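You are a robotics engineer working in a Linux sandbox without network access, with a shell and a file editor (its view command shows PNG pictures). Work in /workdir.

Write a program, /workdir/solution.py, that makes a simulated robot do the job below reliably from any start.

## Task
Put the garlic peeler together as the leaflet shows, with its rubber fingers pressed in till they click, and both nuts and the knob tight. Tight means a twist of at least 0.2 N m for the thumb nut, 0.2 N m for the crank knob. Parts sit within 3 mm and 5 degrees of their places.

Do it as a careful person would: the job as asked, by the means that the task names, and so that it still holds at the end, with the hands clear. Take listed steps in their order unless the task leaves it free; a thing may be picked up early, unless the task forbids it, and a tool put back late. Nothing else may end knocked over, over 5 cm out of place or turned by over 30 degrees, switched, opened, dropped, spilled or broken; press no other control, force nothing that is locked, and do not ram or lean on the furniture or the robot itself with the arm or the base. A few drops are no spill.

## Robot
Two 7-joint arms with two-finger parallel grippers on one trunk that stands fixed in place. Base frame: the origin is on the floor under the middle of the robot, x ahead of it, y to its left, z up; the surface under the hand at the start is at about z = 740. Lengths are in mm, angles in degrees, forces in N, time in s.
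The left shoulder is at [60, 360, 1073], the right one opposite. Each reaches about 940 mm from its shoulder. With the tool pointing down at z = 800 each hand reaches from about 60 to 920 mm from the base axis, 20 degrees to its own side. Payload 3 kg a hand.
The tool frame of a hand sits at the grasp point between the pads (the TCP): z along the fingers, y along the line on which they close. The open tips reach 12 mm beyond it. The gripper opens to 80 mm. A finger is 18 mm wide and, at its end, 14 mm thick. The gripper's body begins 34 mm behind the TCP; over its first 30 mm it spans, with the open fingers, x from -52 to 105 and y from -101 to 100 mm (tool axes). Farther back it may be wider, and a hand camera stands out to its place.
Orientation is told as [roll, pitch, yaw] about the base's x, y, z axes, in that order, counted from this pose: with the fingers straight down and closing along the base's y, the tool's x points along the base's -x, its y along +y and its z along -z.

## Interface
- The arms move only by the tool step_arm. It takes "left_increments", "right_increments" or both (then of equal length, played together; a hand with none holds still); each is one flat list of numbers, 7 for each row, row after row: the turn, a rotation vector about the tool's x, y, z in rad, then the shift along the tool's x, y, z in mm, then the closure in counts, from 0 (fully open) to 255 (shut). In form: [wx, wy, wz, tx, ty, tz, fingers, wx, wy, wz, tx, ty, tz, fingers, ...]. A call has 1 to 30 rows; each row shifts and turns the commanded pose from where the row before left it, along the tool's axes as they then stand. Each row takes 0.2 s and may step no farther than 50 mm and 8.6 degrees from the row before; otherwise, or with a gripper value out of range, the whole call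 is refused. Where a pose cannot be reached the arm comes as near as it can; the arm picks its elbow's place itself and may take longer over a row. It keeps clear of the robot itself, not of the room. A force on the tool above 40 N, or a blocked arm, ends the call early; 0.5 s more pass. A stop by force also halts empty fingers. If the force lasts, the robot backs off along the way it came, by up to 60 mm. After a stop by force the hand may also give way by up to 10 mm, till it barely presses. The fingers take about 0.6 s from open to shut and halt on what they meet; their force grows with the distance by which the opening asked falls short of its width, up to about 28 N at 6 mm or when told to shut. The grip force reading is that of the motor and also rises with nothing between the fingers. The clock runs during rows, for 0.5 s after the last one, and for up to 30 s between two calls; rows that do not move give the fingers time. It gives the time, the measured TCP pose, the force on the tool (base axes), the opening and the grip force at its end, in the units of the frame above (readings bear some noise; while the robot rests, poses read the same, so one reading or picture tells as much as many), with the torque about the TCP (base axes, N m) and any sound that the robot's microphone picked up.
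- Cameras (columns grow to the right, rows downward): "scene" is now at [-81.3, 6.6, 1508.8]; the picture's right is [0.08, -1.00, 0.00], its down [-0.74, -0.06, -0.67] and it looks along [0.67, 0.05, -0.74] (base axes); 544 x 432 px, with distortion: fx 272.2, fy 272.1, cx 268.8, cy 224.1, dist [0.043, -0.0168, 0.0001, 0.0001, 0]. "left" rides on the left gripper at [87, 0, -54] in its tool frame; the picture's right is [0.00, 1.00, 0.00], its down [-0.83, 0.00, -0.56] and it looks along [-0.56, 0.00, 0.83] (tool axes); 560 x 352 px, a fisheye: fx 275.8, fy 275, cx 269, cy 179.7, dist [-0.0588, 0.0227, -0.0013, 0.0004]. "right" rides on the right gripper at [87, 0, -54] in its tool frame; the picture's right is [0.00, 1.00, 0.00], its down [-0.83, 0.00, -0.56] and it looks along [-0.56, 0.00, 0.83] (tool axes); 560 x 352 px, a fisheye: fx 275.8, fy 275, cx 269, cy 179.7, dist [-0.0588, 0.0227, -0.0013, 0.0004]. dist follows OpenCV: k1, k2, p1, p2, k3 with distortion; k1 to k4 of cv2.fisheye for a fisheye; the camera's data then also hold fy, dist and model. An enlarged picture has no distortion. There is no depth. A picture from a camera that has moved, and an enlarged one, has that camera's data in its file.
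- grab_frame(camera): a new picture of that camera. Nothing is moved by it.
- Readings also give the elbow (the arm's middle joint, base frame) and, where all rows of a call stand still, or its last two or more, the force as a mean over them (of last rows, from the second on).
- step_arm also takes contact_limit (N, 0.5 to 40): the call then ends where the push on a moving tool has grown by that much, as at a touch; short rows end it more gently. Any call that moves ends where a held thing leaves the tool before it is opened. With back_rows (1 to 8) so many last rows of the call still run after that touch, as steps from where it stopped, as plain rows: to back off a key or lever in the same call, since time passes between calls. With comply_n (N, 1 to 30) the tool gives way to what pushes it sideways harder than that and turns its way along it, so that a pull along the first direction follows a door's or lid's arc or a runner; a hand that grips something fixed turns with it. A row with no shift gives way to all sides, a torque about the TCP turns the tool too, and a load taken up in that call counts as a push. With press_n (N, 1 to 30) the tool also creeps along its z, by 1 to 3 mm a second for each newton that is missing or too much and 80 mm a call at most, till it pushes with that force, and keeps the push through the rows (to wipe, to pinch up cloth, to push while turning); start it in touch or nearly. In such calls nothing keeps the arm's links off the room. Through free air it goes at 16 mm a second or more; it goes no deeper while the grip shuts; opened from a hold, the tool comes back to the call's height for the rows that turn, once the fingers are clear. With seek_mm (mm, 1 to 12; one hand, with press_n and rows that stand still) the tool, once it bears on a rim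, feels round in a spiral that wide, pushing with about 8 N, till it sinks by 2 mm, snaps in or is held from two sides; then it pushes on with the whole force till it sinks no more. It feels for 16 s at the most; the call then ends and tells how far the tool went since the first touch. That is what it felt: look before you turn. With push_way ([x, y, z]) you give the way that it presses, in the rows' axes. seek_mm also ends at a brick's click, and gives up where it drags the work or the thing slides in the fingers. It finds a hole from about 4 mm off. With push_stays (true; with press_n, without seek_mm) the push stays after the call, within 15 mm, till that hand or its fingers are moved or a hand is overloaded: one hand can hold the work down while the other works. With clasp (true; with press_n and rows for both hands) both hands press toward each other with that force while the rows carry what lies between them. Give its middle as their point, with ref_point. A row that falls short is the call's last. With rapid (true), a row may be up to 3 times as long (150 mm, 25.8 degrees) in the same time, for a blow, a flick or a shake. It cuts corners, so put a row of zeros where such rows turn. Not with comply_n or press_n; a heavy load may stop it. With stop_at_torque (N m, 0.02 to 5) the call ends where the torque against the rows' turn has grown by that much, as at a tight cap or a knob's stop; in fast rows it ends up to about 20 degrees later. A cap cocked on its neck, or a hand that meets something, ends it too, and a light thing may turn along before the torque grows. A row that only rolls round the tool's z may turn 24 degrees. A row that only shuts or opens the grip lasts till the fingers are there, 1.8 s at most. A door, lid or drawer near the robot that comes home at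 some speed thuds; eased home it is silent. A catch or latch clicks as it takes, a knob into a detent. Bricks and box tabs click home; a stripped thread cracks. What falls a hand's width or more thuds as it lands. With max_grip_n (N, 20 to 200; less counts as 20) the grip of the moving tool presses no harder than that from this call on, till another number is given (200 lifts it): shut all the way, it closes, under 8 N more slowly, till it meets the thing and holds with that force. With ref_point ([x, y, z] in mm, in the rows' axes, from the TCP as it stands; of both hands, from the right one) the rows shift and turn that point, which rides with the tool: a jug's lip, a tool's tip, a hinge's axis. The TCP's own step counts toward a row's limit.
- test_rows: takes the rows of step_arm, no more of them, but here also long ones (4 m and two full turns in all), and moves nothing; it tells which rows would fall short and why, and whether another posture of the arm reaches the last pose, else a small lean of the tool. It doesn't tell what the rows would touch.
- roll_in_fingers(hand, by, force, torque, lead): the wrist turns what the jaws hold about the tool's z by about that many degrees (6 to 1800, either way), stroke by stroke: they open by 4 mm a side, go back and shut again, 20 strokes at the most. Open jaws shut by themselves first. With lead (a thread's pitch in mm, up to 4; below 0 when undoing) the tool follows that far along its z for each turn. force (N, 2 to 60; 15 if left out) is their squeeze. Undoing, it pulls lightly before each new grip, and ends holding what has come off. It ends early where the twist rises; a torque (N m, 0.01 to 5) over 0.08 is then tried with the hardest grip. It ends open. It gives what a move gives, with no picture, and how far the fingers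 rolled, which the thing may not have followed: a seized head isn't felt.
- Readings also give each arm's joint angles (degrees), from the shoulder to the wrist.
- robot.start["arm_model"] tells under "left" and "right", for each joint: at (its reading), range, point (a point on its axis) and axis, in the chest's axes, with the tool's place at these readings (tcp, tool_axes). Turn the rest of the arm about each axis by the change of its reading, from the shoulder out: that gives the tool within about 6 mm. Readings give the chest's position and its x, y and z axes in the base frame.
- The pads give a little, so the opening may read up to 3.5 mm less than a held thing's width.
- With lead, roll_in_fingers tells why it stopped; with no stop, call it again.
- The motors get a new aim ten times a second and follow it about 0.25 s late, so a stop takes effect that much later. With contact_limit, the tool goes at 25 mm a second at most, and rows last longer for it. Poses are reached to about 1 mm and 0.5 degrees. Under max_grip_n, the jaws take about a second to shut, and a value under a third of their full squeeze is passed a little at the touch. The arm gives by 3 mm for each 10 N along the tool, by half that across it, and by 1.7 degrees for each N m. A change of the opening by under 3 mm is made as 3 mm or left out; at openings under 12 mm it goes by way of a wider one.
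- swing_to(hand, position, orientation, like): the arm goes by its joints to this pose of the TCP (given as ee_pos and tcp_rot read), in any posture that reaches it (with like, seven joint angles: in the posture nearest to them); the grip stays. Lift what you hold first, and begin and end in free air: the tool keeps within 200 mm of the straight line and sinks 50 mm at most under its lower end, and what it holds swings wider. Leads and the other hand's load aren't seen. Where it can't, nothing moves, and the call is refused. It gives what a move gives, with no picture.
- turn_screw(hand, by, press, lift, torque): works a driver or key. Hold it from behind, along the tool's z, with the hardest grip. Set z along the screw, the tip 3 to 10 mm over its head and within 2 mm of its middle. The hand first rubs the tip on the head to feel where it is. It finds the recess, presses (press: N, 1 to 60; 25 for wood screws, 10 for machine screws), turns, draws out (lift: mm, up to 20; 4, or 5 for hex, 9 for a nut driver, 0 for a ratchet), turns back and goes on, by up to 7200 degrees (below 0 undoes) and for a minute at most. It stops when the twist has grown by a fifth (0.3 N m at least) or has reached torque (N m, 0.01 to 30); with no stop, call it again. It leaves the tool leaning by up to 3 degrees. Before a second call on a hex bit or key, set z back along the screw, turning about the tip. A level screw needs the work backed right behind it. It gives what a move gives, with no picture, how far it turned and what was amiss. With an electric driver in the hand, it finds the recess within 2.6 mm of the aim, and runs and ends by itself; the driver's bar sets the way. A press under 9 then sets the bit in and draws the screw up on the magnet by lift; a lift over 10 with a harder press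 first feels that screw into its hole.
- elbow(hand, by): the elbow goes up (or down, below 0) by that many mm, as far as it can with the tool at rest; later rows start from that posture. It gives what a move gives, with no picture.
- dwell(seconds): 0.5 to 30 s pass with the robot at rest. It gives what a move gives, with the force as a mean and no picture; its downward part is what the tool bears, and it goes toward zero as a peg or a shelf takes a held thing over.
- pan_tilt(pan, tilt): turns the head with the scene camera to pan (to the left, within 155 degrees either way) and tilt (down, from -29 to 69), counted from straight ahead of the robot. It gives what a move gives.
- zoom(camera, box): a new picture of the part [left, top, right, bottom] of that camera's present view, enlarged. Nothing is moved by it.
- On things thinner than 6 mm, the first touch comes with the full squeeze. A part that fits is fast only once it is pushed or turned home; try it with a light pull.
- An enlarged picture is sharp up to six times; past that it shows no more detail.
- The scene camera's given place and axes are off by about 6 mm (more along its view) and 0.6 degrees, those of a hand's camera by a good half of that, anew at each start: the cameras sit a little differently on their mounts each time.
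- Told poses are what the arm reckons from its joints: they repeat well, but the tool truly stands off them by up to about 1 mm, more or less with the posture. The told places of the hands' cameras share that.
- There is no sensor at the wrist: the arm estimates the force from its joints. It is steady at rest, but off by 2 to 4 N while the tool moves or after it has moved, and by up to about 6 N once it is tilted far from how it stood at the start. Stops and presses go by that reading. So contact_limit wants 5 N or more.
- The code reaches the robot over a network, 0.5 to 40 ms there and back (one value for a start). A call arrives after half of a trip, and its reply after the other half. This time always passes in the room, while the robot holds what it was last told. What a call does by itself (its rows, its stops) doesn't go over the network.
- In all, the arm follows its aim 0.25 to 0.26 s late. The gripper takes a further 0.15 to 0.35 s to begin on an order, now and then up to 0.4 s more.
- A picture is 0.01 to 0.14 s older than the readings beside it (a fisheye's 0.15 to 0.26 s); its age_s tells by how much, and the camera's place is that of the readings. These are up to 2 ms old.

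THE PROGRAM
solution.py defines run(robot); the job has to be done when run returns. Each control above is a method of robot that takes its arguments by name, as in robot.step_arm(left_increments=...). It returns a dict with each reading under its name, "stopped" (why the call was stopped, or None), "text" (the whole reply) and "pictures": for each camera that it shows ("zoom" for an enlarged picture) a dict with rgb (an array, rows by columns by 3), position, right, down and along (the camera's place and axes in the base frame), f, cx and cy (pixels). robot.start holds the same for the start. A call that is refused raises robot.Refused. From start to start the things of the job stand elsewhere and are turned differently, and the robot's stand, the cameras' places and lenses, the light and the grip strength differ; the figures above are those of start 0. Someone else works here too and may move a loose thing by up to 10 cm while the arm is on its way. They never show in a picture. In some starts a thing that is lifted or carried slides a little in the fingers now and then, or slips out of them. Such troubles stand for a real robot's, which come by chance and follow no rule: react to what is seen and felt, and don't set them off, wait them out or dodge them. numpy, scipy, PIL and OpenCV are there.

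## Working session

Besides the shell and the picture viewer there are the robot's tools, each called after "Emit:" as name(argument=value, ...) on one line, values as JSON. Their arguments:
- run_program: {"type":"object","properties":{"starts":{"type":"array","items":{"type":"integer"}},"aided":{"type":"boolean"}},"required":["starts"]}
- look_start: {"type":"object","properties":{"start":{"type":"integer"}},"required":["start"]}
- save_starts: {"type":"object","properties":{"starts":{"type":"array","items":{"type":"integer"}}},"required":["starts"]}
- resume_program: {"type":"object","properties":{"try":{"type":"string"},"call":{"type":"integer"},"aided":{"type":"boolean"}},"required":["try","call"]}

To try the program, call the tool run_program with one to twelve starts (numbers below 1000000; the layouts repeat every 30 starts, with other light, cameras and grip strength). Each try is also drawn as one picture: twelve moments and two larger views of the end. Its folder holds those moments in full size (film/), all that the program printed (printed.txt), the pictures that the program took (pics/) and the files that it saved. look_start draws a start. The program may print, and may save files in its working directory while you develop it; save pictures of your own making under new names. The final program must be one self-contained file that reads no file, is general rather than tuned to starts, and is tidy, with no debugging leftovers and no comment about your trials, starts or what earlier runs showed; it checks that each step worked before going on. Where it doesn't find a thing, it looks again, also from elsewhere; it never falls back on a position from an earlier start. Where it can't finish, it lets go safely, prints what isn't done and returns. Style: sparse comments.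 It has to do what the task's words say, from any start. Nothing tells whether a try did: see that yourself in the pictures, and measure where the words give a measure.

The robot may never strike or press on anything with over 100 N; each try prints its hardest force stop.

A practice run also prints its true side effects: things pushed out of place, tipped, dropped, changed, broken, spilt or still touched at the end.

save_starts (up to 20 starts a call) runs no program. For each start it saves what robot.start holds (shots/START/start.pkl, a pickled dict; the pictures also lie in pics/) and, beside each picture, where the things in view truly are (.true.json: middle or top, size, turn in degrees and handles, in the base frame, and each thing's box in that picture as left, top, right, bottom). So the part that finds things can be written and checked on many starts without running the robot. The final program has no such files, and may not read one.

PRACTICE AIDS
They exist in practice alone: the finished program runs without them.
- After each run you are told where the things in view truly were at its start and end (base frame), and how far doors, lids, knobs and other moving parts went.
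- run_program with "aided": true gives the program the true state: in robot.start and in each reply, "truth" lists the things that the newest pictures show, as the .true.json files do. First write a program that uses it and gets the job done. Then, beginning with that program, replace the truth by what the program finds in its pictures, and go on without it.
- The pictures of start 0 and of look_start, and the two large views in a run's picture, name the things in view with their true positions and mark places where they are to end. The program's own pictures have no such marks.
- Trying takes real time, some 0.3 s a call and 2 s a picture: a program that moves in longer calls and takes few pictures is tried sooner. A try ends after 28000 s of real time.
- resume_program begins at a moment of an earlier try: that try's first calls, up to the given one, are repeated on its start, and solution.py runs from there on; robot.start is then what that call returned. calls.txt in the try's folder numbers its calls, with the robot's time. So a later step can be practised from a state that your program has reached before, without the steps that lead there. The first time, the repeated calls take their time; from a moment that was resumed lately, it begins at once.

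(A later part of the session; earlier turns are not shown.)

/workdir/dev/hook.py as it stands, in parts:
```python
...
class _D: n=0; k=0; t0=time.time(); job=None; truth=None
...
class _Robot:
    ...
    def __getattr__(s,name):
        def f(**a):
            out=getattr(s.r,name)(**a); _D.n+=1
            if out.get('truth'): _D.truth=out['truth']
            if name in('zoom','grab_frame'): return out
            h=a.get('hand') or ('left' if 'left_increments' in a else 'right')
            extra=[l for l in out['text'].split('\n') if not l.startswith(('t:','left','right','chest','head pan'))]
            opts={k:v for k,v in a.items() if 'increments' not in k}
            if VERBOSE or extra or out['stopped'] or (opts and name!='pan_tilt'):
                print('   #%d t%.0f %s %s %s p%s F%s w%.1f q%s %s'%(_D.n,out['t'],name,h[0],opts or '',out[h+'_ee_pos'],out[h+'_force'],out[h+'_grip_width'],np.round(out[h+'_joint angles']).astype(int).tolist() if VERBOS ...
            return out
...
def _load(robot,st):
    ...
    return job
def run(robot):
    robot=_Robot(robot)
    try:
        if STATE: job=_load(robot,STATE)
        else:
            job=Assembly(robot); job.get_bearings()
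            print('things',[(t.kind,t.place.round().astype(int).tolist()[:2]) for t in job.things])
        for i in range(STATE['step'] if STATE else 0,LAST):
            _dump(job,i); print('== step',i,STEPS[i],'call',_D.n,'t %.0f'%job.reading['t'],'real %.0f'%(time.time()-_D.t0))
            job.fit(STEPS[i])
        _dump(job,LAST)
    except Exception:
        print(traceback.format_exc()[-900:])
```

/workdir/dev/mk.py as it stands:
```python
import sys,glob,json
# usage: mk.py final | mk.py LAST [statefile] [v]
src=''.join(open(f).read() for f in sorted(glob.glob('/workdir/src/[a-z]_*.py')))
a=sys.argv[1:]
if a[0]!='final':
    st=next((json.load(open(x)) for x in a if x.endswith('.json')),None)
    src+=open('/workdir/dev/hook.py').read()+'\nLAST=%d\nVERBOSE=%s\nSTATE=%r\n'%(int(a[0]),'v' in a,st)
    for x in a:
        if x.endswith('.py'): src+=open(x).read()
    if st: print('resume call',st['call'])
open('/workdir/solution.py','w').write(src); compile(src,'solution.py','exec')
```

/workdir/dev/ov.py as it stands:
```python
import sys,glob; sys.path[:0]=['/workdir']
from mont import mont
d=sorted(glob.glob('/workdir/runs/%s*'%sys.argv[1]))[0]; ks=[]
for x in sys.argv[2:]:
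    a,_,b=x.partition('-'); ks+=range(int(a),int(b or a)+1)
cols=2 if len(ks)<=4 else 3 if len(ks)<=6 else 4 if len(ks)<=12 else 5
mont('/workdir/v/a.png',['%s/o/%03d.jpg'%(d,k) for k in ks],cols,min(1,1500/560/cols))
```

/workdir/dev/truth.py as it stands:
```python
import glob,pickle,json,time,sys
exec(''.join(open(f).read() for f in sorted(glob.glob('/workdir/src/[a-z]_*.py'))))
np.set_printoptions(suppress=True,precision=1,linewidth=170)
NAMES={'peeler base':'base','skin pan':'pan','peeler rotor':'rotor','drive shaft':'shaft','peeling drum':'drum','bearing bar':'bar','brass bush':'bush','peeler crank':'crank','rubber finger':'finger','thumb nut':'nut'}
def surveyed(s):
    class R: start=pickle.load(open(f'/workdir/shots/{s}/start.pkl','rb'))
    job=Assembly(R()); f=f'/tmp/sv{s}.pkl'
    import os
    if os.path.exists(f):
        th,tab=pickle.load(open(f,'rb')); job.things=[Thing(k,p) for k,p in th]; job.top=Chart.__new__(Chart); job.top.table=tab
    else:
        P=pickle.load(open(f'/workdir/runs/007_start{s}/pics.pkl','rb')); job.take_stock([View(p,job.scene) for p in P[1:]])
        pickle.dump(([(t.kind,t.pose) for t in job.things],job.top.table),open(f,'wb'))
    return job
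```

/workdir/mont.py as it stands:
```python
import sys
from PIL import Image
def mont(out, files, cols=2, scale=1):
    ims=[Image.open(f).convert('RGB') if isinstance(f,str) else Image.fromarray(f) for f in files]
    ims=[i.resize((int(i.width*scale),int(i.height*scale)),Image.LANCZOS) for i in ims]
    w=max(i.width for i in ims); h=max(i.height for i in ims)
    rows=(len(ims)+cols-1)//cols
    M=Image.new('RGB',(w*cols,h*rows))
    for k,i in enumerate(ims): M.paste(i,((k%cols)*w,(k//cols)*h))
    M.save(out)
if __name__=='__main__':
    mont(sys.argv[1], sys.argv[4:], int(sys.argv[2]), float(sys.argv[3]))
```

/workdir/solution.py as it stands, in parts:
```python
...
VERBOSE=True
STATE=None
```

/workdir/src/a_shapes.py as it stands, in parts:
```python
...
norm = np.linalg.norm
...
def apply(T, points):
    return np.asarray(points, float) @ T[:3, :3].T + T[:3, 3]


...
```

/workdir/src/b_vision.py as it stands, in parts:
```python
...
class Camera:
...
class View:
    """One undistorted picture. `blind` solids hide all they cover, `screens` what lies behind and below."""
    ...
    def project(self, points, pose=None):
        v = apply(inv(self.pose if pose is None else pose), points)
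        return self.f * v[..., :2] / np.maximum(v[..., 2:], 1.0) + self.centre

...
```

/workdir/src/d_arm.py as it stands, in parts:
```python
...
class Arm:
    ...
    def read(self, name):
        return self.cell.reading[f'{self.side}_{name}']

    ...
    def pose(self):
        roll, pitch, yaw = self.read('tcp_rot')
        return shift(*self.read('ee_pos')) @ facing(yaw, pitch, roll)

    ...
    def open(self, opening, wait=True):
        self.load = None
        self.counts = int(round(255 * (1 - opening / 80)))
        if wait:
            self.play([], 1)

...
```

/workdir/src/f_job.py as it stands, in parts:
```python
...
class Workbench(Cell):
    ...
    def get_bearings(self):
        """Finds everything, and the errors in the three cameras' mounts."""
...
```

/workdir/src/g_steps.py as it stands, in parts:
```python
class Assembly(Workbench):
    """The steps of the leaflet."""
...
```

```bash
cd /workdir; cut -c1-170 runs/009_start0/printed.txt | head -110; python dev/ov.py 009 9-23
```

```text
   #1 t4 step_arm l  p[249.5, 699.3, 1099.3] F[-1.9, 0.0, -0.8] w80.1 q[-25, -35, -31, 143, -18, 69, -15] 
   #2 t9 step_arm r  p[249.1, -699.6, 1100.2] F[0.9, -0.9, 0.9] w80.1 q[-30, -33, -27, 143, -16, 68, -18] 
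   #3 t10 pan_tilt r {'pan': 3, 'tilt': 50} p[249.1, -699.6, 1100.2] F[0.8, -0.8, 1.0] w80.1 q[-30, -33, -27, 143, -15, 68, -18] 
   #4 t11 dwell r {'seconds': 0.5} p[249.1, -699.6, 1100.2] F[0.9, -0.7, 0.9] w80.1 q[-30, -33, -27, 143, -15, 68, -18] 
   #12 t20 step_arm l  p[452.3, 240.6, 869.0] F[-2.2, 0.3, -1.4] w80.1 q[6, 0, 11, 155, -1, 25, 65] 
  [1] l calibrate_hand rotor share 0.98 d[-1.6  9.  -2.6] r[-0.  -0.4  0.5] -> [474.2 275.8 737.4] yaw 16.4 lean 0.4
   #14 t24 step_arm l  p[494.6, 271.0, 873.0] F[-1.2, -2.1, -1.6] w80.1 q[0, 15, 11, 129, -3, 61, 2] 
  [2] l calibrate_hand rotor share 0.96 d[-1.6 -1.6 -3.2] r[-0.1 -0.1  0.2] -> [472.6 274.2 736.8] yaw 16.6 lean 0.2
   #16 t26 step_arm l  p[444.7, 300.4, 869.8] F[-1.9, -0.2, -1.7] w80.1 q[-3, -3, 12, 158, 1, 24, -35] 
  [3] l calibrate_hand rotor share 0.94 d[-0.1 -0.8 -2.7] r[-0.2  0.1 -0.2] -> [472.5 273.3 737.3] yaw 16.4 lean 0.2
   #18 t30 step_arm l  p[497.7, 300.9, 869.4] F[-1.7, -0.1, -0.8] w80.1 q[-4, 5, 11, 149, -2, 27, -124] 
  [4] l calibrate_hand rotor share 0.89 d[-2.2  1.4 -2.8] r[ 0.2  0.3 -0. ] -> [470.3 274.8 737.2] yaw 16.4 lean 0.3
  calib left misfit 0.12 [ 0.15  0.33 -2.82] [0.12 0.24 0.03] [472.2 275.3 739.5] yaw 16.5 lean 0.0
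   #20 t35 step_arm l  p[639.3, 85.6, 1035.4] F[-1.6, 0.2, -0.3] w80.1 q[18, 18, 9, 100, -3, 62, 27] 
  [5] l spot base share 0.87 d[-2.1 10.8 -0.5] r[-0.  -0.   0.6] -> [711.6  96.7 739.5] yaw 97.1 lean 0.0
   #22 t41 step_arm l  p[250.2, 700.1, 1097.7] F[0.5, -1.4, -0.8] w80.1 q[-28, -33, -29, 143, -17, 68, -17] 
   #23 t46 step_arm r  p[439.9, -154.8, 905.3] F[2.5, 1.3, 0.7] w80.1 q[6, -3, 23, 150, 2, 32, 66] 
  [6] r calibrate_hand block share 0.99 d[ 3.3  9.7 -5.1] r[ 0.2 -0.2  0.7] -> [ 493.1 -184.8  735. ] yaw -89.8 lean 0.3
   #25 t49 step_arm r  p[504.1, -180.2, 918.1] F[0.0, -0.1, 2.8] w80.1 q[2, 15, 21, 121, -5, 70, 5] 
  [7] r calibrate_hand block share 1.00 d[-3.3  1.2 -5.3] r[ 0.2 -0.2 -0.1] -> [ 489.9 -183.5  734.7] yaw -89.9 lean 0.2
   #27 t52 step_arm r  p[449.5, -233.7, 907.8] F[1.5, 1.4, 0.5] w80.1 q[-2, -7, 21, 154, 4, 32, -36] 
  [8] r calibrate_hand block share 0.99 d[ 0.6  0.9 -4.7] r[-0.  -0.1  0. ] -> [ 490.5 -182.7  735.3] yaw -89.9 lean 0.1
   #29 t56 step_arm r  p[540.2, -223.0, 906.8] F[-1.6, -0.8, 0.1] w80.1 q[-3, 7, 19, 137, -4, 36, -122] 
  [9] r calibrate_hand block share 0.99 d[-1.9 -2.7 -4.9] r[-0.1 -0.   0.1] -> [ 488.6 -185.5  735.1] yaw -89.8 lean 0.1
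  calib right misfit 0.13 [-0.43  1.52 -4.94] [ 0.05 -0.27  0.02] [ 490.8 -185.   739.8] yaw -90.0 lean 0.0
   #31 t62 step_arm r  p[251.4, -700.7, 1097.5] F[0.3, 0.9, 0.3] w80.1 q[-52, -29, -8, 143, -4, 66, -27] 
  calib scene misfit 0.22 [-5.39  0.85  1.58] [ 0.   -0.25 -0.44] [475.6 266.8 740. ] yaw 15.8 lean 0.0
things [('leaflet', [840, -77]), ('base', [711, 97]), ('bar', [578, 18]), ('rails', [578, 18]), ('block', [490, -185]), ('shaft', [490, -247]), ('rotor', [472, 275]), ('p
== step 0 pan call 31 t 62 real 53
   #32 t73 step_arm l  p[780.4, 335.1, 852.3] F[-0.4, 0.8, -0.7] w14.0 q[13, 40, -11, 100, 4, 24, -76] 
  [10] l spot pan share 0.85 d[ 1.6  0.4 -0.4] r[ 0. -0.  0.] -> [810.4 339.6 739.6] yaw -2.2 lean 0.0
   #34 t75 step_arm l  p[737.4, 323.2, 796.4] F[0.2, 0.3, -0.1] w14.0 q[14, 41, -10, 108, 4, 15, -74] 
  [11] l spot pan share 0.81 d[ 0.2  0.1 -0.4] r[-0.  0.  0.] -> [810.6 339.7 739.2] yaw -77.2 lean 0.0
      both 0.84 d[-0.1 -0.   0.1] -> [810.5 339.6 739.4] yaw -77.2 lean 0.0
   #36 t76 step_arm l  p[736.3, 322.6, 785.8] F[-0.8, -1.2, -0.7] w14.0 q[14, 43, -10, 108, 4, 13, -74] 
   #37 t78 step_arm l  p[737.5, 322.6, 785.6] F[-0.8, -0.7, -1.2] w14.0 q[14, 43, -10, 108, 4, 13, -74] 
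   #38 t79 step_arm l  p[736.5, 322.6, 785.7] F[-0.5, -1.2, -1.9] w14.0 q[14, 43, -10, 108, 4, 13, -74] 
   #39 t80 step_arm l  p[736.4, 323.7, 786.7] F[-0.9, -1.1, -1.5] w14.0 q[14, 42, -10, 108, 4, 13, -74] 
   #40 t81 step_arm l  p[736.2, 322.7, 785.6] F[-0.5, -1.5, -0.8] w14.0 q[14, 43, -10, 108, 4, 13, -74] 
   #41 t83 step_arm l {'contact_limit': 9} p[736.9, 322.3, 759.3] F[-1.4, 0.6, 2.3] w14.0 q[14, 46, -10, 107, 6, 11, -75] 
   #42 t84 step_arm l  p[737.0, 322.4, 759.6] F[-0.3, 0.9, 2.3] w3.8 q[14, 46, -10, 107, 6, 12, -75] 
   #43 t85 step_arm l  p[737.0, 322.4, 759.6] F[-0.4, 1.1, 2.7] w3.8 q[14, 46, -10, 107, 6, 12, -75] 
   #44 t87 step_arm l  p[736.3, 322.5, 784.4] F[-0.8, 1.7, -1.1] w3.8 q[14, 43, -10, 108, 6, 14, -75] 
   #45 t88 step_arm l  p[736.2, 322.5, 804.6] F[-0.9, -0.5, -1.0] w3.8 q[14, 40, -11, 109, 5, 15, -75] 
  [12] l check_hold pan share 0.90 d[-0.4 -0.9 -0.1] r[-0.2 -0.4  1. ] -> [808.9 338.  784.7] yaw -78.3 lean 0.0
   #47 t92 step_arm l  p[620.7, 138.7, 1025.7] F[-1.6, 1.1, 1.7] w3.8 q[46, 7, -23, 121, -14, 41, -34] 
  [13] l spot base share 0.91 d[-0.2 -0.2 -0.3] r[-0.   0.  -0.1] -> [711.1  96.5 739.6] yaw 97.0 lean 0.0
   #49 t95 step_arm l  p[703.1, 62.3, 837.0] F[-1.6, -1.4, -2.2] w3.8 q[42, 43, -18, 98, -3, 30, -34] 
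  [14] l spot boss share 0.86 d[ 0.  -0.1  0. ] r[-0.  0.  0.] -> [711.2  96.4 739.6] yaw 97.0 lean 0.0
   #51 t97 step_arm l  p[642.3, 68.4, 807.9] F[-1.5, -1.1, -2.1] w3.8 q[48, 39, -21, 111, -4, 22, -31] 
  [15] l check_hold pan share 0.87 d[4.  0.1 0.1] r[-0.  -0.8  2.9] -> [711.5  96.6 787.7] yaw -71.0 lean 0.7
   #53 t98 step_arm l  p[643.6, 64.4, 808.3] F[-2.2, -0.3, -1.7] w3.8 q[49, 40, -21, 110, -3, 24, -28] 
   #54 t100 step_arm l  p[643.9, 64.8, 787.9] F[-2.3, 0.0, -1.8] w3.8 q[48, 42, -21, 109, -3, 22, -28] 
   #55 t101 step_arm l  p[643.8, 63.9, 788.4] F[-2.1, 0.3, -1.5] w3.8 q[48, 42, -21, 109, -3, 22, -28] 
   #56 t102 step_arm l  p[643.7, 63.9, 788.4] F[-1.9, 0.5, -1.6] w3.8 q[48, 42, -21, 109, -3, 22, -28] 
   #57 t103 step_arm l  p[643.7, 64.9, 788.0] F[-1.9, 0.5, -1.5] w3.8 q[48, 42, -21, 109, -3, 22, -28] 
   #58 t104 step_arm l  p[643.7, 64.9, 788.7] F[-1.8, 0.4, -1.2] w3.8 q[48, 42, -21, 109, -3, 22, -28] 
   #59 t108 step_arm l {'contact_limit': 9} p[644.5, 64.7, 774.6] F[-1.3, 1.2, 4.5] w3.8 q[48, 44, -20, 109, -2, 21, -27] 
pan left 0.9006789635285486 [-1.3, 1.2, 4.5]
   #60 t109 step_arm l  p[644.4, 64.6, 772.6] F[-1.3, 0.7, 2.2] w17.8 q[48, 44, -20, 108, -2, 20, -27] 
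   #61 t110 step_arm l  p[644.4, 65.3, 792.8] F[-1.1, 1.6, 1.4] w17.8 q[48, 42, -21, 110, -3, 22, -27] 
   #62 t111 step_arm l  p[644.0, 64.9, 832.9] F[-3.0, -0.4, -0.6] w17.8 q[49, 36, -22, 111, -4, 26, -28] 
   #63 t113 step_arm l  p[684.1, 83.8, 863.4] F[-0.5, -0.8, -0.4] w17.8 q[45, 36, -21, 105, -4, 30, -32] 
  [16] l spot pan share 0.94 d[ 0.5 -0.1  0.9] r[-0. -0. -0.] -> [711.6  96.4 754.6] yaw -68.0 lean 0.0
== step 1 rotor call 64 t 113 real 105
   #65 t118 step_arm l  p[477.3, 260.0, 835.2] F[-1.1, -0.2, 1.6] w39.9 q[28, 9, -14, 151, 5, 21, -64] 
  [17] l spot rotor share 0.90 d[ 0.1  0.2 -0.6] r[0.  0.  0.1] -> [472.1 275.3 739.4] yaw 16.6 lean 0.0
   #67 t120 step_arm l  p[471.0, 275.4, 801.7] F[-2.8, 0.9, 1.6] w39.9 q[25, 14, -11, 151, 11, 15, -70] 
  [18] l spot rotor share 0.91 d[-0.1 -0.1 -0. ] r[0. 0. 0.] -> [472.  275.1 739.4] yaw -103.4 lean 0.0
      both 0.91 d[0.  0.1 0. ] -> [472.  275.2 739.4] yaw -103.4 lean 0.0
   #69 t122 step_arm l  p[472.3, 275.5, 790.8] F[-2.0, 1.8, 1.2] w39.9 q[24, 16, -10, 151, 12, 14, -70] 
   #70 t123 step_arm l  p[472.5, 274.7, 791.9] F[-2.0, 1.3, 0.9] w39.9 q[25, 16, -10, 151, 12, 14, -70] 
   #71 t124 step_arm l  p[472.4, 275.6, 791.8] F[-1.4, 1.4, 0.8] w39.9 q[25, 16, -10, 151, 12, 14, -70] 
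   #72 t125 step_arm l  p[471.1, 275.5, 790.8] F[-2.3, 1.6, 0.2] w39.9 q[24, 16, -10, 151, 12, 13, -70] 
   #73 t126 step_arm l  p[472.2, 274.6, 790.8] F[-2.1, 1.8, 0.3] w39.9 q[25, 16, -10, 151, 12, 14, -70] 
   #74 t128 step_arm l {'contact_limit': 9} p[472.7, 274.5, 766.0] F[-2.3, -0.3, -2.4] w39.9 q[23, 21, -8, 149, 16, 10, -73] 
   #75 t130 step_arm l  p[472.7, 274.5, 766.0] F[-3.4, -0.4, -0.9] w28.0 q[23, 21, -8, 149, 16, 10, -73] 
   #76 t130 step_arm l  p[472.6, 274.5, 766.0] F[-2.9, -0.4, -2.2] w28.0 q[23, 21, -8, 149, 16, 10, -73] 
   #77 t132 step_arm l  p[471.8, 274.5, 790.9] F[-1.7, 1.3, -1.5] w28.0 q[26, 16, -11, 151, 13, 14, -71] 
   #78 t134 step_arm l  p[472.1, 274.7, 811.4] F[-2.8, 0.6, 0.1] w28.0 q[27, 13, -14, 152, 10, 17, -68] 
  [19] l check_hold rotor share 0.86 d[-0.4  0.7 -0. ] r[ 0.2 -0.2  0. ] -> [472.5 275.2 784.8] yaw -103.5 lean 0.0
   #80 t137 step_arm l  p[667.9, 153.7, 1035.5] F[-0.7, 1.3, -1.2] w28.0 q[35, 19, -18, 99, 6, 63, -38] 
  [20] l spot base share 0.90 d[ 0.   0.  -0.2] r[-0.  0. -0.] -> [711.2  96.4 739.5] yaw 97.0 lean 0.0
   #82 t140 step_arm l  p[783.9, 81.6, 840.0] F[-2.5, -0.6, -3.1] w28.0 q[28, 60, -12, 60, 11, 61, -36] 
  [21] l spot boss share 0.93 d[0.1 0.3 0.8] r[-0.  0. -0.] -> [711.3  96.7 740.3] yaw 97.0 lean 0.0
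   #84 t143 step_arm l  p[711.5, 97.2, 816.4] F[-0.6, -1.0, -1.8] w28.0 q[33, 47, -13, 88, 13, 46, -38] 
  [22] l check_hold rotor share 0.81 d[ 0.2 -0.  -0. ] r[-0.1 -0.2 -0. ] -> [711.3  97.6 789.6] yaw -82.7 lean 0.5
   #86 t144 step_arm l  p[711.6, 95.6, 815.7] F[-1.4, -0.2, -2.2] w28.0 q[33, 47, -13, 88, 12, 47, -38] 
   #87 t146 step_arm l  p[711.8, 95.5, 812.1] F[-0.7, -0.1, -2.1] w28.0 q[32, 47, -12, 88, 13, 47, -38] 
   #88 t147 step_arm l  p[711.8, 96.7, 812.8] F[-1.0, 0.3, -2.3] w28.0 q[32, 47, -12, 88, 12, 47, -38] 
   #89 t148 step_arm l  p[711.8, 96.0, 812.1] F[-0.4, 0.1, -2.3] w28.0 q[32, 47, -12, 88, 13, 47, -38] 
   #90 t149 step_arm l  p[711.6, 96.5, 812.2] F[-0.8, 1.1, -2.7] w28.0 q[32, 47, -12, 88, 12, 47, -38] 
   #91 t150 step_arm l  p[711.6, 96.5, 812.2] F[-0.6, 1.0, -2.9] w28.0 q[32, 47, -12, 88, 12, 47, -38] 
   #92 t154 step_arm l {'contact_limit': 9} p[711.7, 95.7, 791.2] F[-0.9, -0.1, 0.5] w28.0 q[32, 50, -12, 87, 13, 45, -38] 
rotor left -0.6525128926383559 [-0.9, -0.1, 0.5]
   #93 t155 step_arm l  p[711.5, 95.8, 790.0] F[-0.7, 0.0, 0.1] w42.0 q[32, 50, -12, 87, 13, 45, -38] 
   #94 t156 step_arm l  p[711.1, 96.2, 809.8] F[-0.3, 0.1, 0.5] w42.0 q[32, 48, -12, 88, 12, 47, -38] 
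   #95 t158 step_arm l  p[711.0, 96.1, 849.4] F[-0.2, 0.9, 0.0] w42.0 q[32, 43, -12, 89, 11, 50, -37] 
   #96 t159 step_arm l  p[721.8, 83.1, 859.1] F[-0.7, -0.2, -0.1] w42.0 q[32, 45, -12, 84, 11, 53, -36] 
  [23] l spot rotor share 0.95 d[ 0.2 -0.4 -1.3] r[ 0.   0.  -0.2] -> [711.5  96.3 764. ] yaw -83.2 lean 0.0
```

View /workdir/v/a.png

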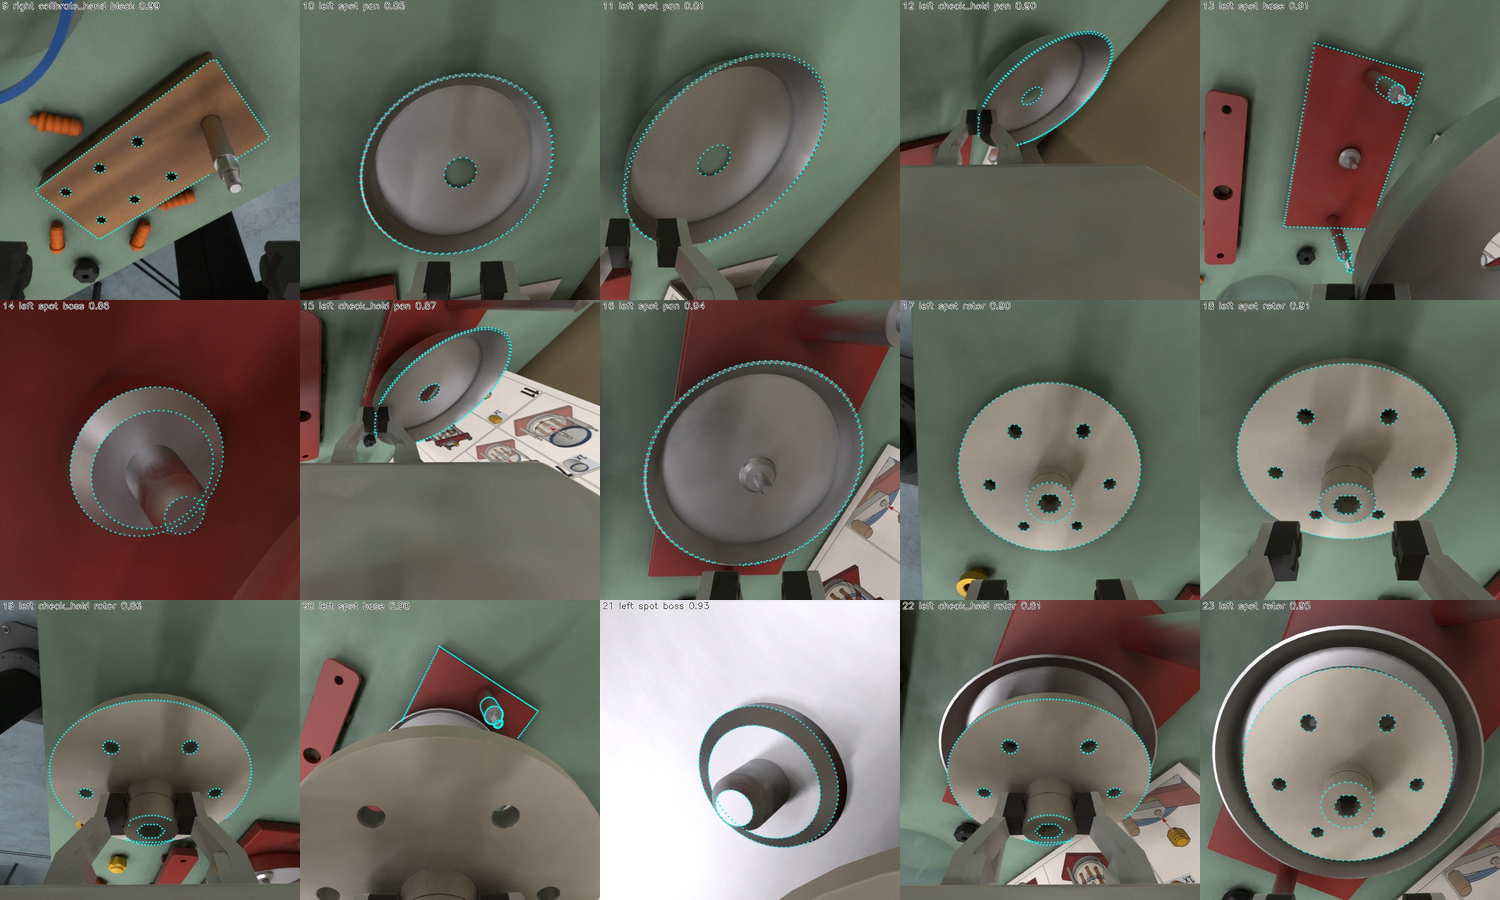

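```bash
cd /workdir; python - <<'E'
p='dev/hook.py'; s=open(p).read()
s=s.replace("""                print('   #%d t%.0f %s %s %s p%s F%s w%.1f q%s %s'%(_D.n,out['t'],name,h[0],opts or '',out[h+'_ee_pos'],out[h+'_force'],out[h+'_grip_width'],np.round(out[h+'_joint angles']).astype(int).tolist() if VERBOSE else '',' | '.join(extra)))""",
"""                e=(np.array(out[h+'_ee_pos'])-_D.job.arms[h=='right'].aim[:3,3]).round(1).tolist() if _D.job else ''
                print(('  #%d t%.0f %s %s %s p%s e%s F%s w%.1f %s %s'%(_D.n,out['t'],name.replace('step_arm',''),h[0],opts or '',out[h+'_ee_pos'],e,np.round(out[h+'_force']).astype(int).tolist(),out[h+'_grip_width'],np.round(out[h+'_joint angles']).astype(int).tolist() if VERBOSE and len(a.get(h+'_increments',''))>70 and not opts else '',' | '.join(extra))).replace(', ',' '))""")
s=s.replace("if STATE: job=_load(robot,STATE)","if STATE: job=_D.job=_load(robot,STATE)").replace("job=Assembly(robot); job.get_bearings()","job=_D.job=Assembly(robot); job.get_bearings()")
s=s.replace("def run(robot):\n    robot=_Robot(robot)","import builtins\n_log=open('log.txt','w')\ndef print(*a,**k):\n    builtins.print(*a,file=_log,flush=True)\n    if not str(a[0]).startswith(('  ','things','==')): builtins.print(*a)\ndef run(robot):\n    robot=_Robot(robot)")
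open(p,'w').write(s)
E
python dev/mk.py 4 runs/009_start0/state02.json v
```

```text
resume call 97
```

Emit:
resume_program(try="009_start0", call=97)

```text
start 0: the program ran to its end; ended at 321 s after 98 calls; force stops 0; side effects: none; picture: runs/010_start0/film.png
truly, at the start (base frame, mm): peeler base middle [712.0, 97.0, 798.0], turned -83.0 degrees; skin pan middle [811.0, 340.0, 751.0], turned -99.0 degrees; peeler rotor middle [472.0, 275.0, 757.0], turned -104.0 degrees; drive shaft middle [490.0, -247.0, 790.0], turned -90.0 degrees; peeling drum middle [667.0, -199.0, 776.0], turned -91.0 degrees; bearing bar middle [579.0, 18.0, 757.0], turned -83.0 degrees; brass bush middle [433.0, 160.0, 749.0], turned 70.0 degrees; peeler crank middle [467.0, 447.0, 764.0], turned -112.0 degrees; rubber finger middle [439.0, -323.0, 747.0], turned 146.0 degrees; rubber finger middle [436.0, -175.0, 747.0], turned -114.0 degrees; rubber finger middle [417.0, -119.0, 747.0], turned -59.0 degrees; rubber finger middle [430.0, 75.0, 747.0], turned 100.0 degrees; rubber finger middle [468.0, -51.0, 747.0], turned -46.0 degrees; rubber finger middle [559.0, -151.0, 747.0], turned -143.0 degrees; thumb nut middle [413.0, -39.0, 748.0], turned 113.0 degrees; thumb nut middle [709.0, -78.0, 748.0], turned 127.0 degrees
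truly, at the end (base frame, mm): peeler base middle [712.0, 97.0, 798.0], turned -83.0 degrees; skin pan middle [712.0, 97.0, 766.0], turned -87.0 degrees; peeler rotor middle [712.0, 97.0, 782.0], turned -84.0 degrees; drive shaft middle [490.0, -247.0, 790.0], turned -90.0 degrees; peeling drum middle [667.0, -199.0, 776.0], turned -91.0 degrees; bearing bar middle [579.0, 18.0, 757.0], turned -83.0 degrees; brass bush middle [433.0, 160.0, 749.0], turned 70.0 degrees; peeler crank middle [467.0, 447.0, 764.0], turned -112.0 degrees; rubber finger middle [439.0, -323.0, 747.0], turned 146.0 degrees; rubber finger middle [436.0, -175.0, 747.0], turned -114.0 degrees; rubber finger middle [417.0, -119.0, 747.0], turned -59.0 degrees; rubber finger middle [745.0, 121.0, 787.0], turned -107.0 degrees; rubber finger middle [749.0, 80.0, 787.0], turned -43.0 degrees; rubber finger middle [559.0, -151.0, 747.0], turned -143.0 degrees; thumb nut middle [413.0, -39.0, 748.0], turned 113.0 degrees; thumb nut middle [709.0, -78.0, 748.0], turned 127.0 degrees
finger left -1.1737545910170866 [-3.7, 1.0, 13.2]
finger left -0.847133165364653 [-0.2, 3.5, 13.6]
```

```bash
cd /workdir; cut -c1-190 runs/010_start0/log.txt | head -64; python dev/ov.py 010 1-12
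```

```text
== step 2 finger call 97 t 159 real 123
  #98 t167  l  p[248.6 698.4 1101.9] e[-1.4 -1.6 1.9] F[-3 0 1] w42.0 [-15 -40 -40 142 -25 72 -9] 
  #99 t172  r  p[507.2 -88.3 824.4] e[1.8 -1.2 -0.2] F[0 0 0] w26.2 [2 24 27 132 -24 29 93] 
  [1] r spot finger share 0.70 d[ 0.9 -0.4 -0.2] r[ 0.   0.  -1.2] -> [455.1 -36.4 747.7] yaw -46.0 lean 91.7
  [2] r spot finger share 0.33 d[ 1.  -0.7 -0.7] r[-0.  -0.   3.5] -> [484.1 -64.3 747.3] yaw 138.7 lean 91.7
  #101 t175  r  p[462.8 -44.6 789.2] e[0.0 -0.3 -0.1] F[0 -1 0] w26.2  
  [3] r spot finger share 0.64 d[-0.7  0.5  1. ] r[ 0.  0. -0.] -> [454.4 -35.9 748.7] yaw -46.1 lean 91.7
      both 0.62 d[ 0.6 -0.4 -0.7] -> [455.1 -36.3 748. ] yaw -46.3 lean 91.7
  #103 t176  r  p[462.9 -44.2 779.1] e[0.2 0.1 -0.4] F[-1 0 3] w26.2  
  #104 t178  r {'contact_limit': 9} p[463.1 -44.2 753.8] e[0.4 0.1 -0.1] F[1 0 1] w26.2  
  #105 t180  r  p[463.1 -44.2 753.8] e[0.4 0.1 -0.1] F[1 0 1] w13.6  
  #106 t180  r  p[463.1 -44.2 753.8] e[0.4 0.1 -0.1] F[1 0 1] w13.6  
  #107 t182  r  p[462.7 -44.3 778.6] e[-0.0 -0.0 -0.3] F[1 -1 0] w13.6  
  #108 t184  r  p[463.3 -44.5 798.9] e[0.6 -0.2 -0.0] F[0 0 0] w13.6  
  [4] r check_hold finger share 0.89 d[0.2 0.6 0. ] r[-0.1  0.4  1.7] -> [456.3 -36.  793.3] yaw -47.9 lean 92.1
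  #110 t189  r  p[469.7 0.5 830.1] e[-0.3 0.5 0.1] F[-1 -2 1] w13.6 [-36 61 56 134 -65 2 -25] 
  [5] r check_hold finger share 0.88 d[-0. -0.  0.] r[-0.1 -0.  -0. ] -> [469.2  -4.1 817.7] yaw 89.8 lean 47.3
  #112 t194  l  p[474.5 118.4 928.9] e[-0.2 0.8 -1.0] F[-2 1 4] w28.0 [58 3 -38 144 75 48 -131] 
  #113 t196  l  p[472.4 42.6 922.5] e[-0.2 -0.4 0.2] F[0 0 0] w28.0  
  [6] l hand_over finger share 0.98 d[ 0.4 -0.4  0.2] r[-0.4  0.2  0. ] -> [468.9  -3.3 817.5] yaw 89.9 lean 47.1
  #115 t198  l  p[471.2 44.5 862.4] e[-0.0 0.3 0.3] F[-2 1 1] w28.0  
  [7] l hand_over finger share 0.97 d[0.6 0.1 0.1] r[-0.1 -0.4  0. ] -> [469.1  -3.1 817.1] yaw 89.9 lean 47.4
      both 0.94 d[-0.9 -0.1  0.8] -> [468.9  -4.1 817. ] yaw 89.9 lean 46.7
  #117 t200  l  p[469.8 37.0 855.0] e[-0.7 -0.4 -1.0] F[-2 1 1] w28.0  
  #118 t201  l  p[471.1 37.5 856.3] e[-0.0 -0.3 -0.6] F[-2 1 0] w28.0  
  #119 t202  l  p[471.1 37.5 856.3] e[0.5 -0.3 -0.4] F[-2 1 0] w28.0  
  #120 t203  l  p[470.1 37.4 856.5] e[0.1 -0.3 0.1] F[-1 1 1] w28.0  
  #121 t204  l  p[469.8 37.3 855.4] e[-0.6 -0.4 -0.6] F[-1 0 2] w28.0  
  #122 t206  l {'contact_limit': 8} p[470.4 21.1 841.1] e[-0.1 -0.7 -0.4] F[-1 0 1] w28.0  
  #123 t207  l  p[470.1 21.0 841.2] e[-0.4 -0.8 -0.3] F[-2 0 2] w12.2  
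  #124 t208  l  p[470.1 21.0 841.2] e[-0.4 -0.8 -0.3] F[-2 0 2] w12.2  
  #125 t209  r  p[470.6 0.5 829.9] e[0.6 0.5 -0.1] F[-2 -2 0] w28.3  
  #126 t211  r  p[470.1 -20.7 851.6] e[-0.0 0.4 0.3] F[1 -1 -2] w28.3  
  #127 t212  r  p[470.0 -84.0 915.3] e[-0.3 0.6 0.2] F[0 0 0] w28.3  
  #128 t217  r  p[249.9 -699.3 1100.3] e[-0.1 0.7 0.3] F[1 -1 1] w28.3 [-160 71 123 138 -53 96 16] 
  [8] l check_hold finger share 0.97 d[0.1 0.9 0. ] r[-0.  -1.2 -0.2] -> [469.6  -3.6 816.7] yaw 90.2 lean 47.3
  #130 t220  l  p[718.3 80.2 857.9] e[-0.6 -0.5 0.3] F[-4 0 0] w12.6 [60 58 -51 83 48 62 -64] 
  [9] l spot rotor share 0.94 d[-0.3  0.1 -0.3] r[0. 0. 0.] -> [711.2  96.4 763.6] yaw -83.2 lean 0.0
  #132 t222  l  p[748.5 79.4 814.3] e[-0.3 -0.2 -0.3] F[-3 1 0] w12.6  
  [10] l check_hold finger share 0.97 d[ 0.3 -0.   0. ] r[ 0.  -0.2  0.2] -> [748.4  80.1 779.3] yaw 116.8 lean 0.0
  #134 t224  l  p[749.6 79.4 814.3] e[0.7 0.0 -0.3] F[-3 1 0] w12.6  
  #135 t225  l  p[749.3 79.4 812.9] e[0.4 0.0 0.8] F[-3 1 -1] w12.6  
  #136 t226  l  p[748.3 79.5 812.2] e[-0.3 0.3 0.9] F[-3 1 -1] w12.6  
  #137 t227  l  p[749.2 79.5 811.9] e[0.0 0.5 0.7] F[-3 1 -1] w12.6  
  #138 t228  l  p[749.2 79.5 811.9] e[0.2 0.7 0.5] F[-3 1 -1] w12.6  
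  #139 t230  l  p[748.1 78.5 812.0] e[-0.6 -0.1 0.5] F[-3 1 -1] w12.6  
  #140 t233  l {'contact_limit': 30} p[749.5 78.7 799.4] e[0.8 0.1 7.3] F[-4 1 13] w12.9  heard: snap
finger left -1.1737545910170866 [-3.7, 1.0, 13.2]
  #141 t235  l  p[749.4 78.8 799.5] e[0.7 0.2 7.4] F[-2 1 1] w26.2  
  #142 t236  l  p[748.6 78.5 812.6] e[-0.1 -0.1 0.5] F[-1 0 1] w26.2  
  #143 t237  l  p[748.2 78.9 852.6] e[-0.5 0.3 0.5] F[-2 -1 -1] w26.2  
  #144 t239  l  p[773.2 31.7 862.5] e[0.1 0.2 0.3] F[0 1 0] w26.2  
  [11] l spot finger share 0.85 d[-0.8  0.6  2.6] r[-0.   0.   0.3] -> [748.1  80.8 768.2] yaw 117.1 lean 0.0
== step 3 finger call 145 t 239 real 212
  #146 t247  l  p[250.5 699.9 1098.8] e[0.5 -0.1 -1.2] F[-1 -1 0] w26.2 [59 48 -130 141 36 77 -62] 
  #147 t248  l  p[250.5 699.9 1098.8] e[0.5 -0.1 -1.2] F[-1 -1 -1] w26.2  
  #148 t254  r  p[424.0 126.6 826.6] e[0.9 -0.2 2.0] F[0 0 1] w25.2 [-10 73 74 108 -78 70 -4] 
  #149 t255  r  p[424.1 126.5 826.5] e[1.0 -0.3 1.9] F[0 0 1] w25.2  
  [12] r spot finger share 0.73 d[-0.6  0.   0.2] r[-0.  -0.   0.8] -> [433.7  55.3 748.1] yaw 99.2 lean 91.7
  [13] r spot finger share 0.27 d[-0.8  0.3 -0.1] r[ 0.   0.  -4.6] -> [428.9  95.2 747.9] yaw -86.2 lean 91.7
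  #151 t258  r  p[431.9 67.2 789.8] e[0.0 1.0 0.1] F[0 0 1] w25.2  
  [14] r spot finger share 0.64 d[-0.1 -1.3  0.4] r[-0. -0.  0.] -> [433.5  54.1 748.6] yaw 99.2 lean 91.7
      both 0.51 d[ 0.1  1.4 -1.2] -> [433.6  55.5 747.4] yaw 99.4 lean 91.7
  #153 t259  r  p[431.9 66.2 778.8] e[0.0 -0.1 -0.1] F[2 0 2] w25.2  
```

View /workdir/v/a.png

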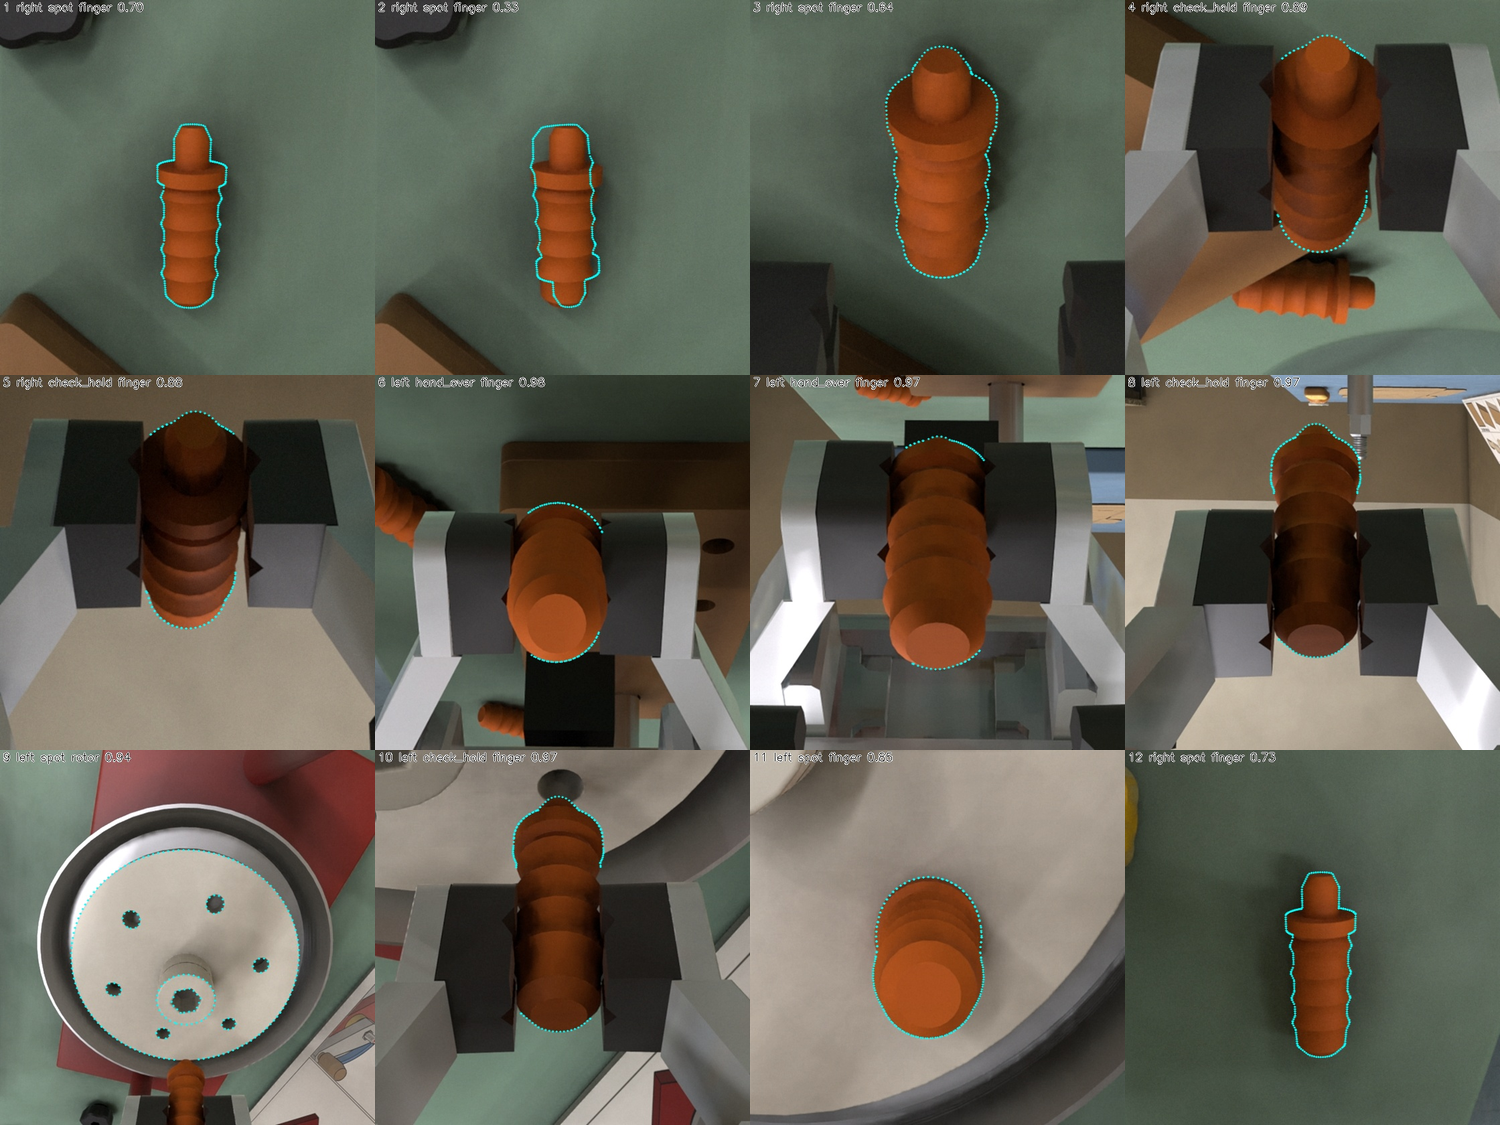

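```bash
cd /workdir; cat >> dev/truth.py <<'E'
def load(run,k):
    st,name,T,span,sweep,slack,frame,U=pickle.load(open(sorted(glob.glob('/workdir/runs/%s*/o/%03d.pkl'%(run,k)))[0],'rb'))
    v=View.__new__(View); v.__dict__.update(st); c=Camera(st['camera'][0]); c.mount=st['camera'][1]; v.camera=c
    v.rgb=cv2.imdecode(st['rgb'],1); v.image=cv2.GaussianBlur(v.rgb.astype(np.float32),(0,0),1.0)
    return v,name,T,span,sweep,slack,frame,U
E
cat > /tmp/fp.py <<'E'
exec(open('/workdir/dev/truth.py').read())
ims=[]
for k in (1,12):
    v,name,T,span,sweep,slack,frame,U=load('010',k)
    U=U.copy(); c=apply(U,(0,0,20)); d=c-v.pose[:3,3]; U[:3,3]+=d*((747.0-c[2])/d[2])
    ax=U[:3,2]; side=np.cross(ax,d); side/=norm(side)
    print(k,'view angle',np.degrees(np.arccos(abs(d@ax)/norm(d))))
    s,r=np.meshgrid(np.arange(-4,44,1/25),np.arange(-10,10,1/25))
    P=U[:3,3]+s[...,None]*ax+r[...,None]*side
    im=cv2.remap(v.rgb,v.project(P).astype(np.float32),None,cv2.INTER_CUBIC)
    g=(im[...,0].astype(float)-im[...,1])/(im.sum(2)+10.)>0.15
    w=g.sum(0)/50; print(' '.join('%.1f:%.2f'%(a,b) for a,b in zip(s[0,::19],w[::19])))
    im=np.clip(im*1.6,0,255).astype(np.uint8)
    for x in range(0,44,2): cv2.line(im,((x+4)*25,240),((x+4)*25,260),(255,255,255)); cv2.putText(im,str(x),((x+4)*25-8,280),0,.5,(255,255,255))
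    ims.append(im)
cv2.imwrite('/workdir/v/a.png',np.vstack(ims)[...,::-1])
E
python /tmp/fp.py; python -c "
import pickle;s=pickle.load(open('shots/0/start.pkl','rb'));print(s['arm_model']['left']['range'])"
```

```text
1 view angle 73.98436009275514
-4.0:0.00 -3.2:0.00 -2.5:0.00 -1.7:0.00 -1.0:0.00 -0.2:1.04 0.6:3.06 1.3:3.50 2.1:3.92 2.8:3.94 3.6:4.00 4.4:4.00 5.1:4.04 5.9:4.02 6.6:4.06 7.4:6.86 8.2:7.94 8.9:7.96 9.7:7.96 10.4:8.00 11.2:7.94 12.0:7.28 12.7:6.52 13.5:6.90 14.2:7.14 15.0:6.82 15.8:6.44 16.5:6.20 17.3:6.22 18.0:6.24 18.8:6.56 19.6:6.94 20.3:7.12 21.1:6.82 21.8:6.44 22.6:6.22 23.4:6.20 24.1:6.26 24.9:6.56 25.6:6.94 26.4:7.10 27.2:6.84 27.9:6.44 28.7:6.20 29.4:6.20 30.2:6.30 31.0:6.62 31.7:6.96 32.5:7.10 33.2:6.82 34.0:6.40 34.8:6.14 35.5:6.06 36.3:6.02 37.0:5.98 37.8:5.94 38.6:5.84 39.3:5.32 40.1:4.44 40.8:3.56 41.6:1.98 42.4:0.00 43.1:0.00 43.9:0.00
12 view angle 73.43088555292081
-4.0:0.00 -3.2:0.00 -2.5:0.00 -1.7:0.00 -1.0:0.00 -0.2:2.04 0.6:3.12 1.3:3.60 2.1:4.00 2.8:4.02 3.6:4.04 4.4:4.06 5.1:4.06 5.9:4.06 6.6:4.30 7.4:7.08 8.2:8.00 8.9:8.04 9.7:8.04 10.4:8.02 11.2:8.00 12.0:7.42 12.7:6.60 13.5:6.94 14.2:7.16 15.0:6.88 15.8:6.52 16.5:6.30 17.3:6.30 18.0:6.34 18.8:6.62 19.6:7.00 20.3:7.18 21.1:6.90 21.8:6.54 22.6:6.28 23.4:6.24 24.1:6.36 24.9:6.66 25.6:7.04 26.4:7.18 27.2:6.92 27.9:6.56 28.7:6.26 29.4:6.26 30.2:6.36 31.0:6.70 31.7:7.06 32.5:7.16 33.2:6.88 34.0:6.48 34.8:6.22 35.5:6.18 36.3:6.10 37.0:6.04 37.8:5.98 38.6:5.88 39.3:5.40 40.1:4.56 40.8:3.62 41.6:2.26 42.4:0.00 43.1:0.00 43.9:0.00
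[[-164.0, 164.0], [-99.0, 99.0], [-164.0, 164.0], [6.0, 174.0], [-164.0, 164.0], [-33.0, 179.0], [-209.0, 119.0]]
```

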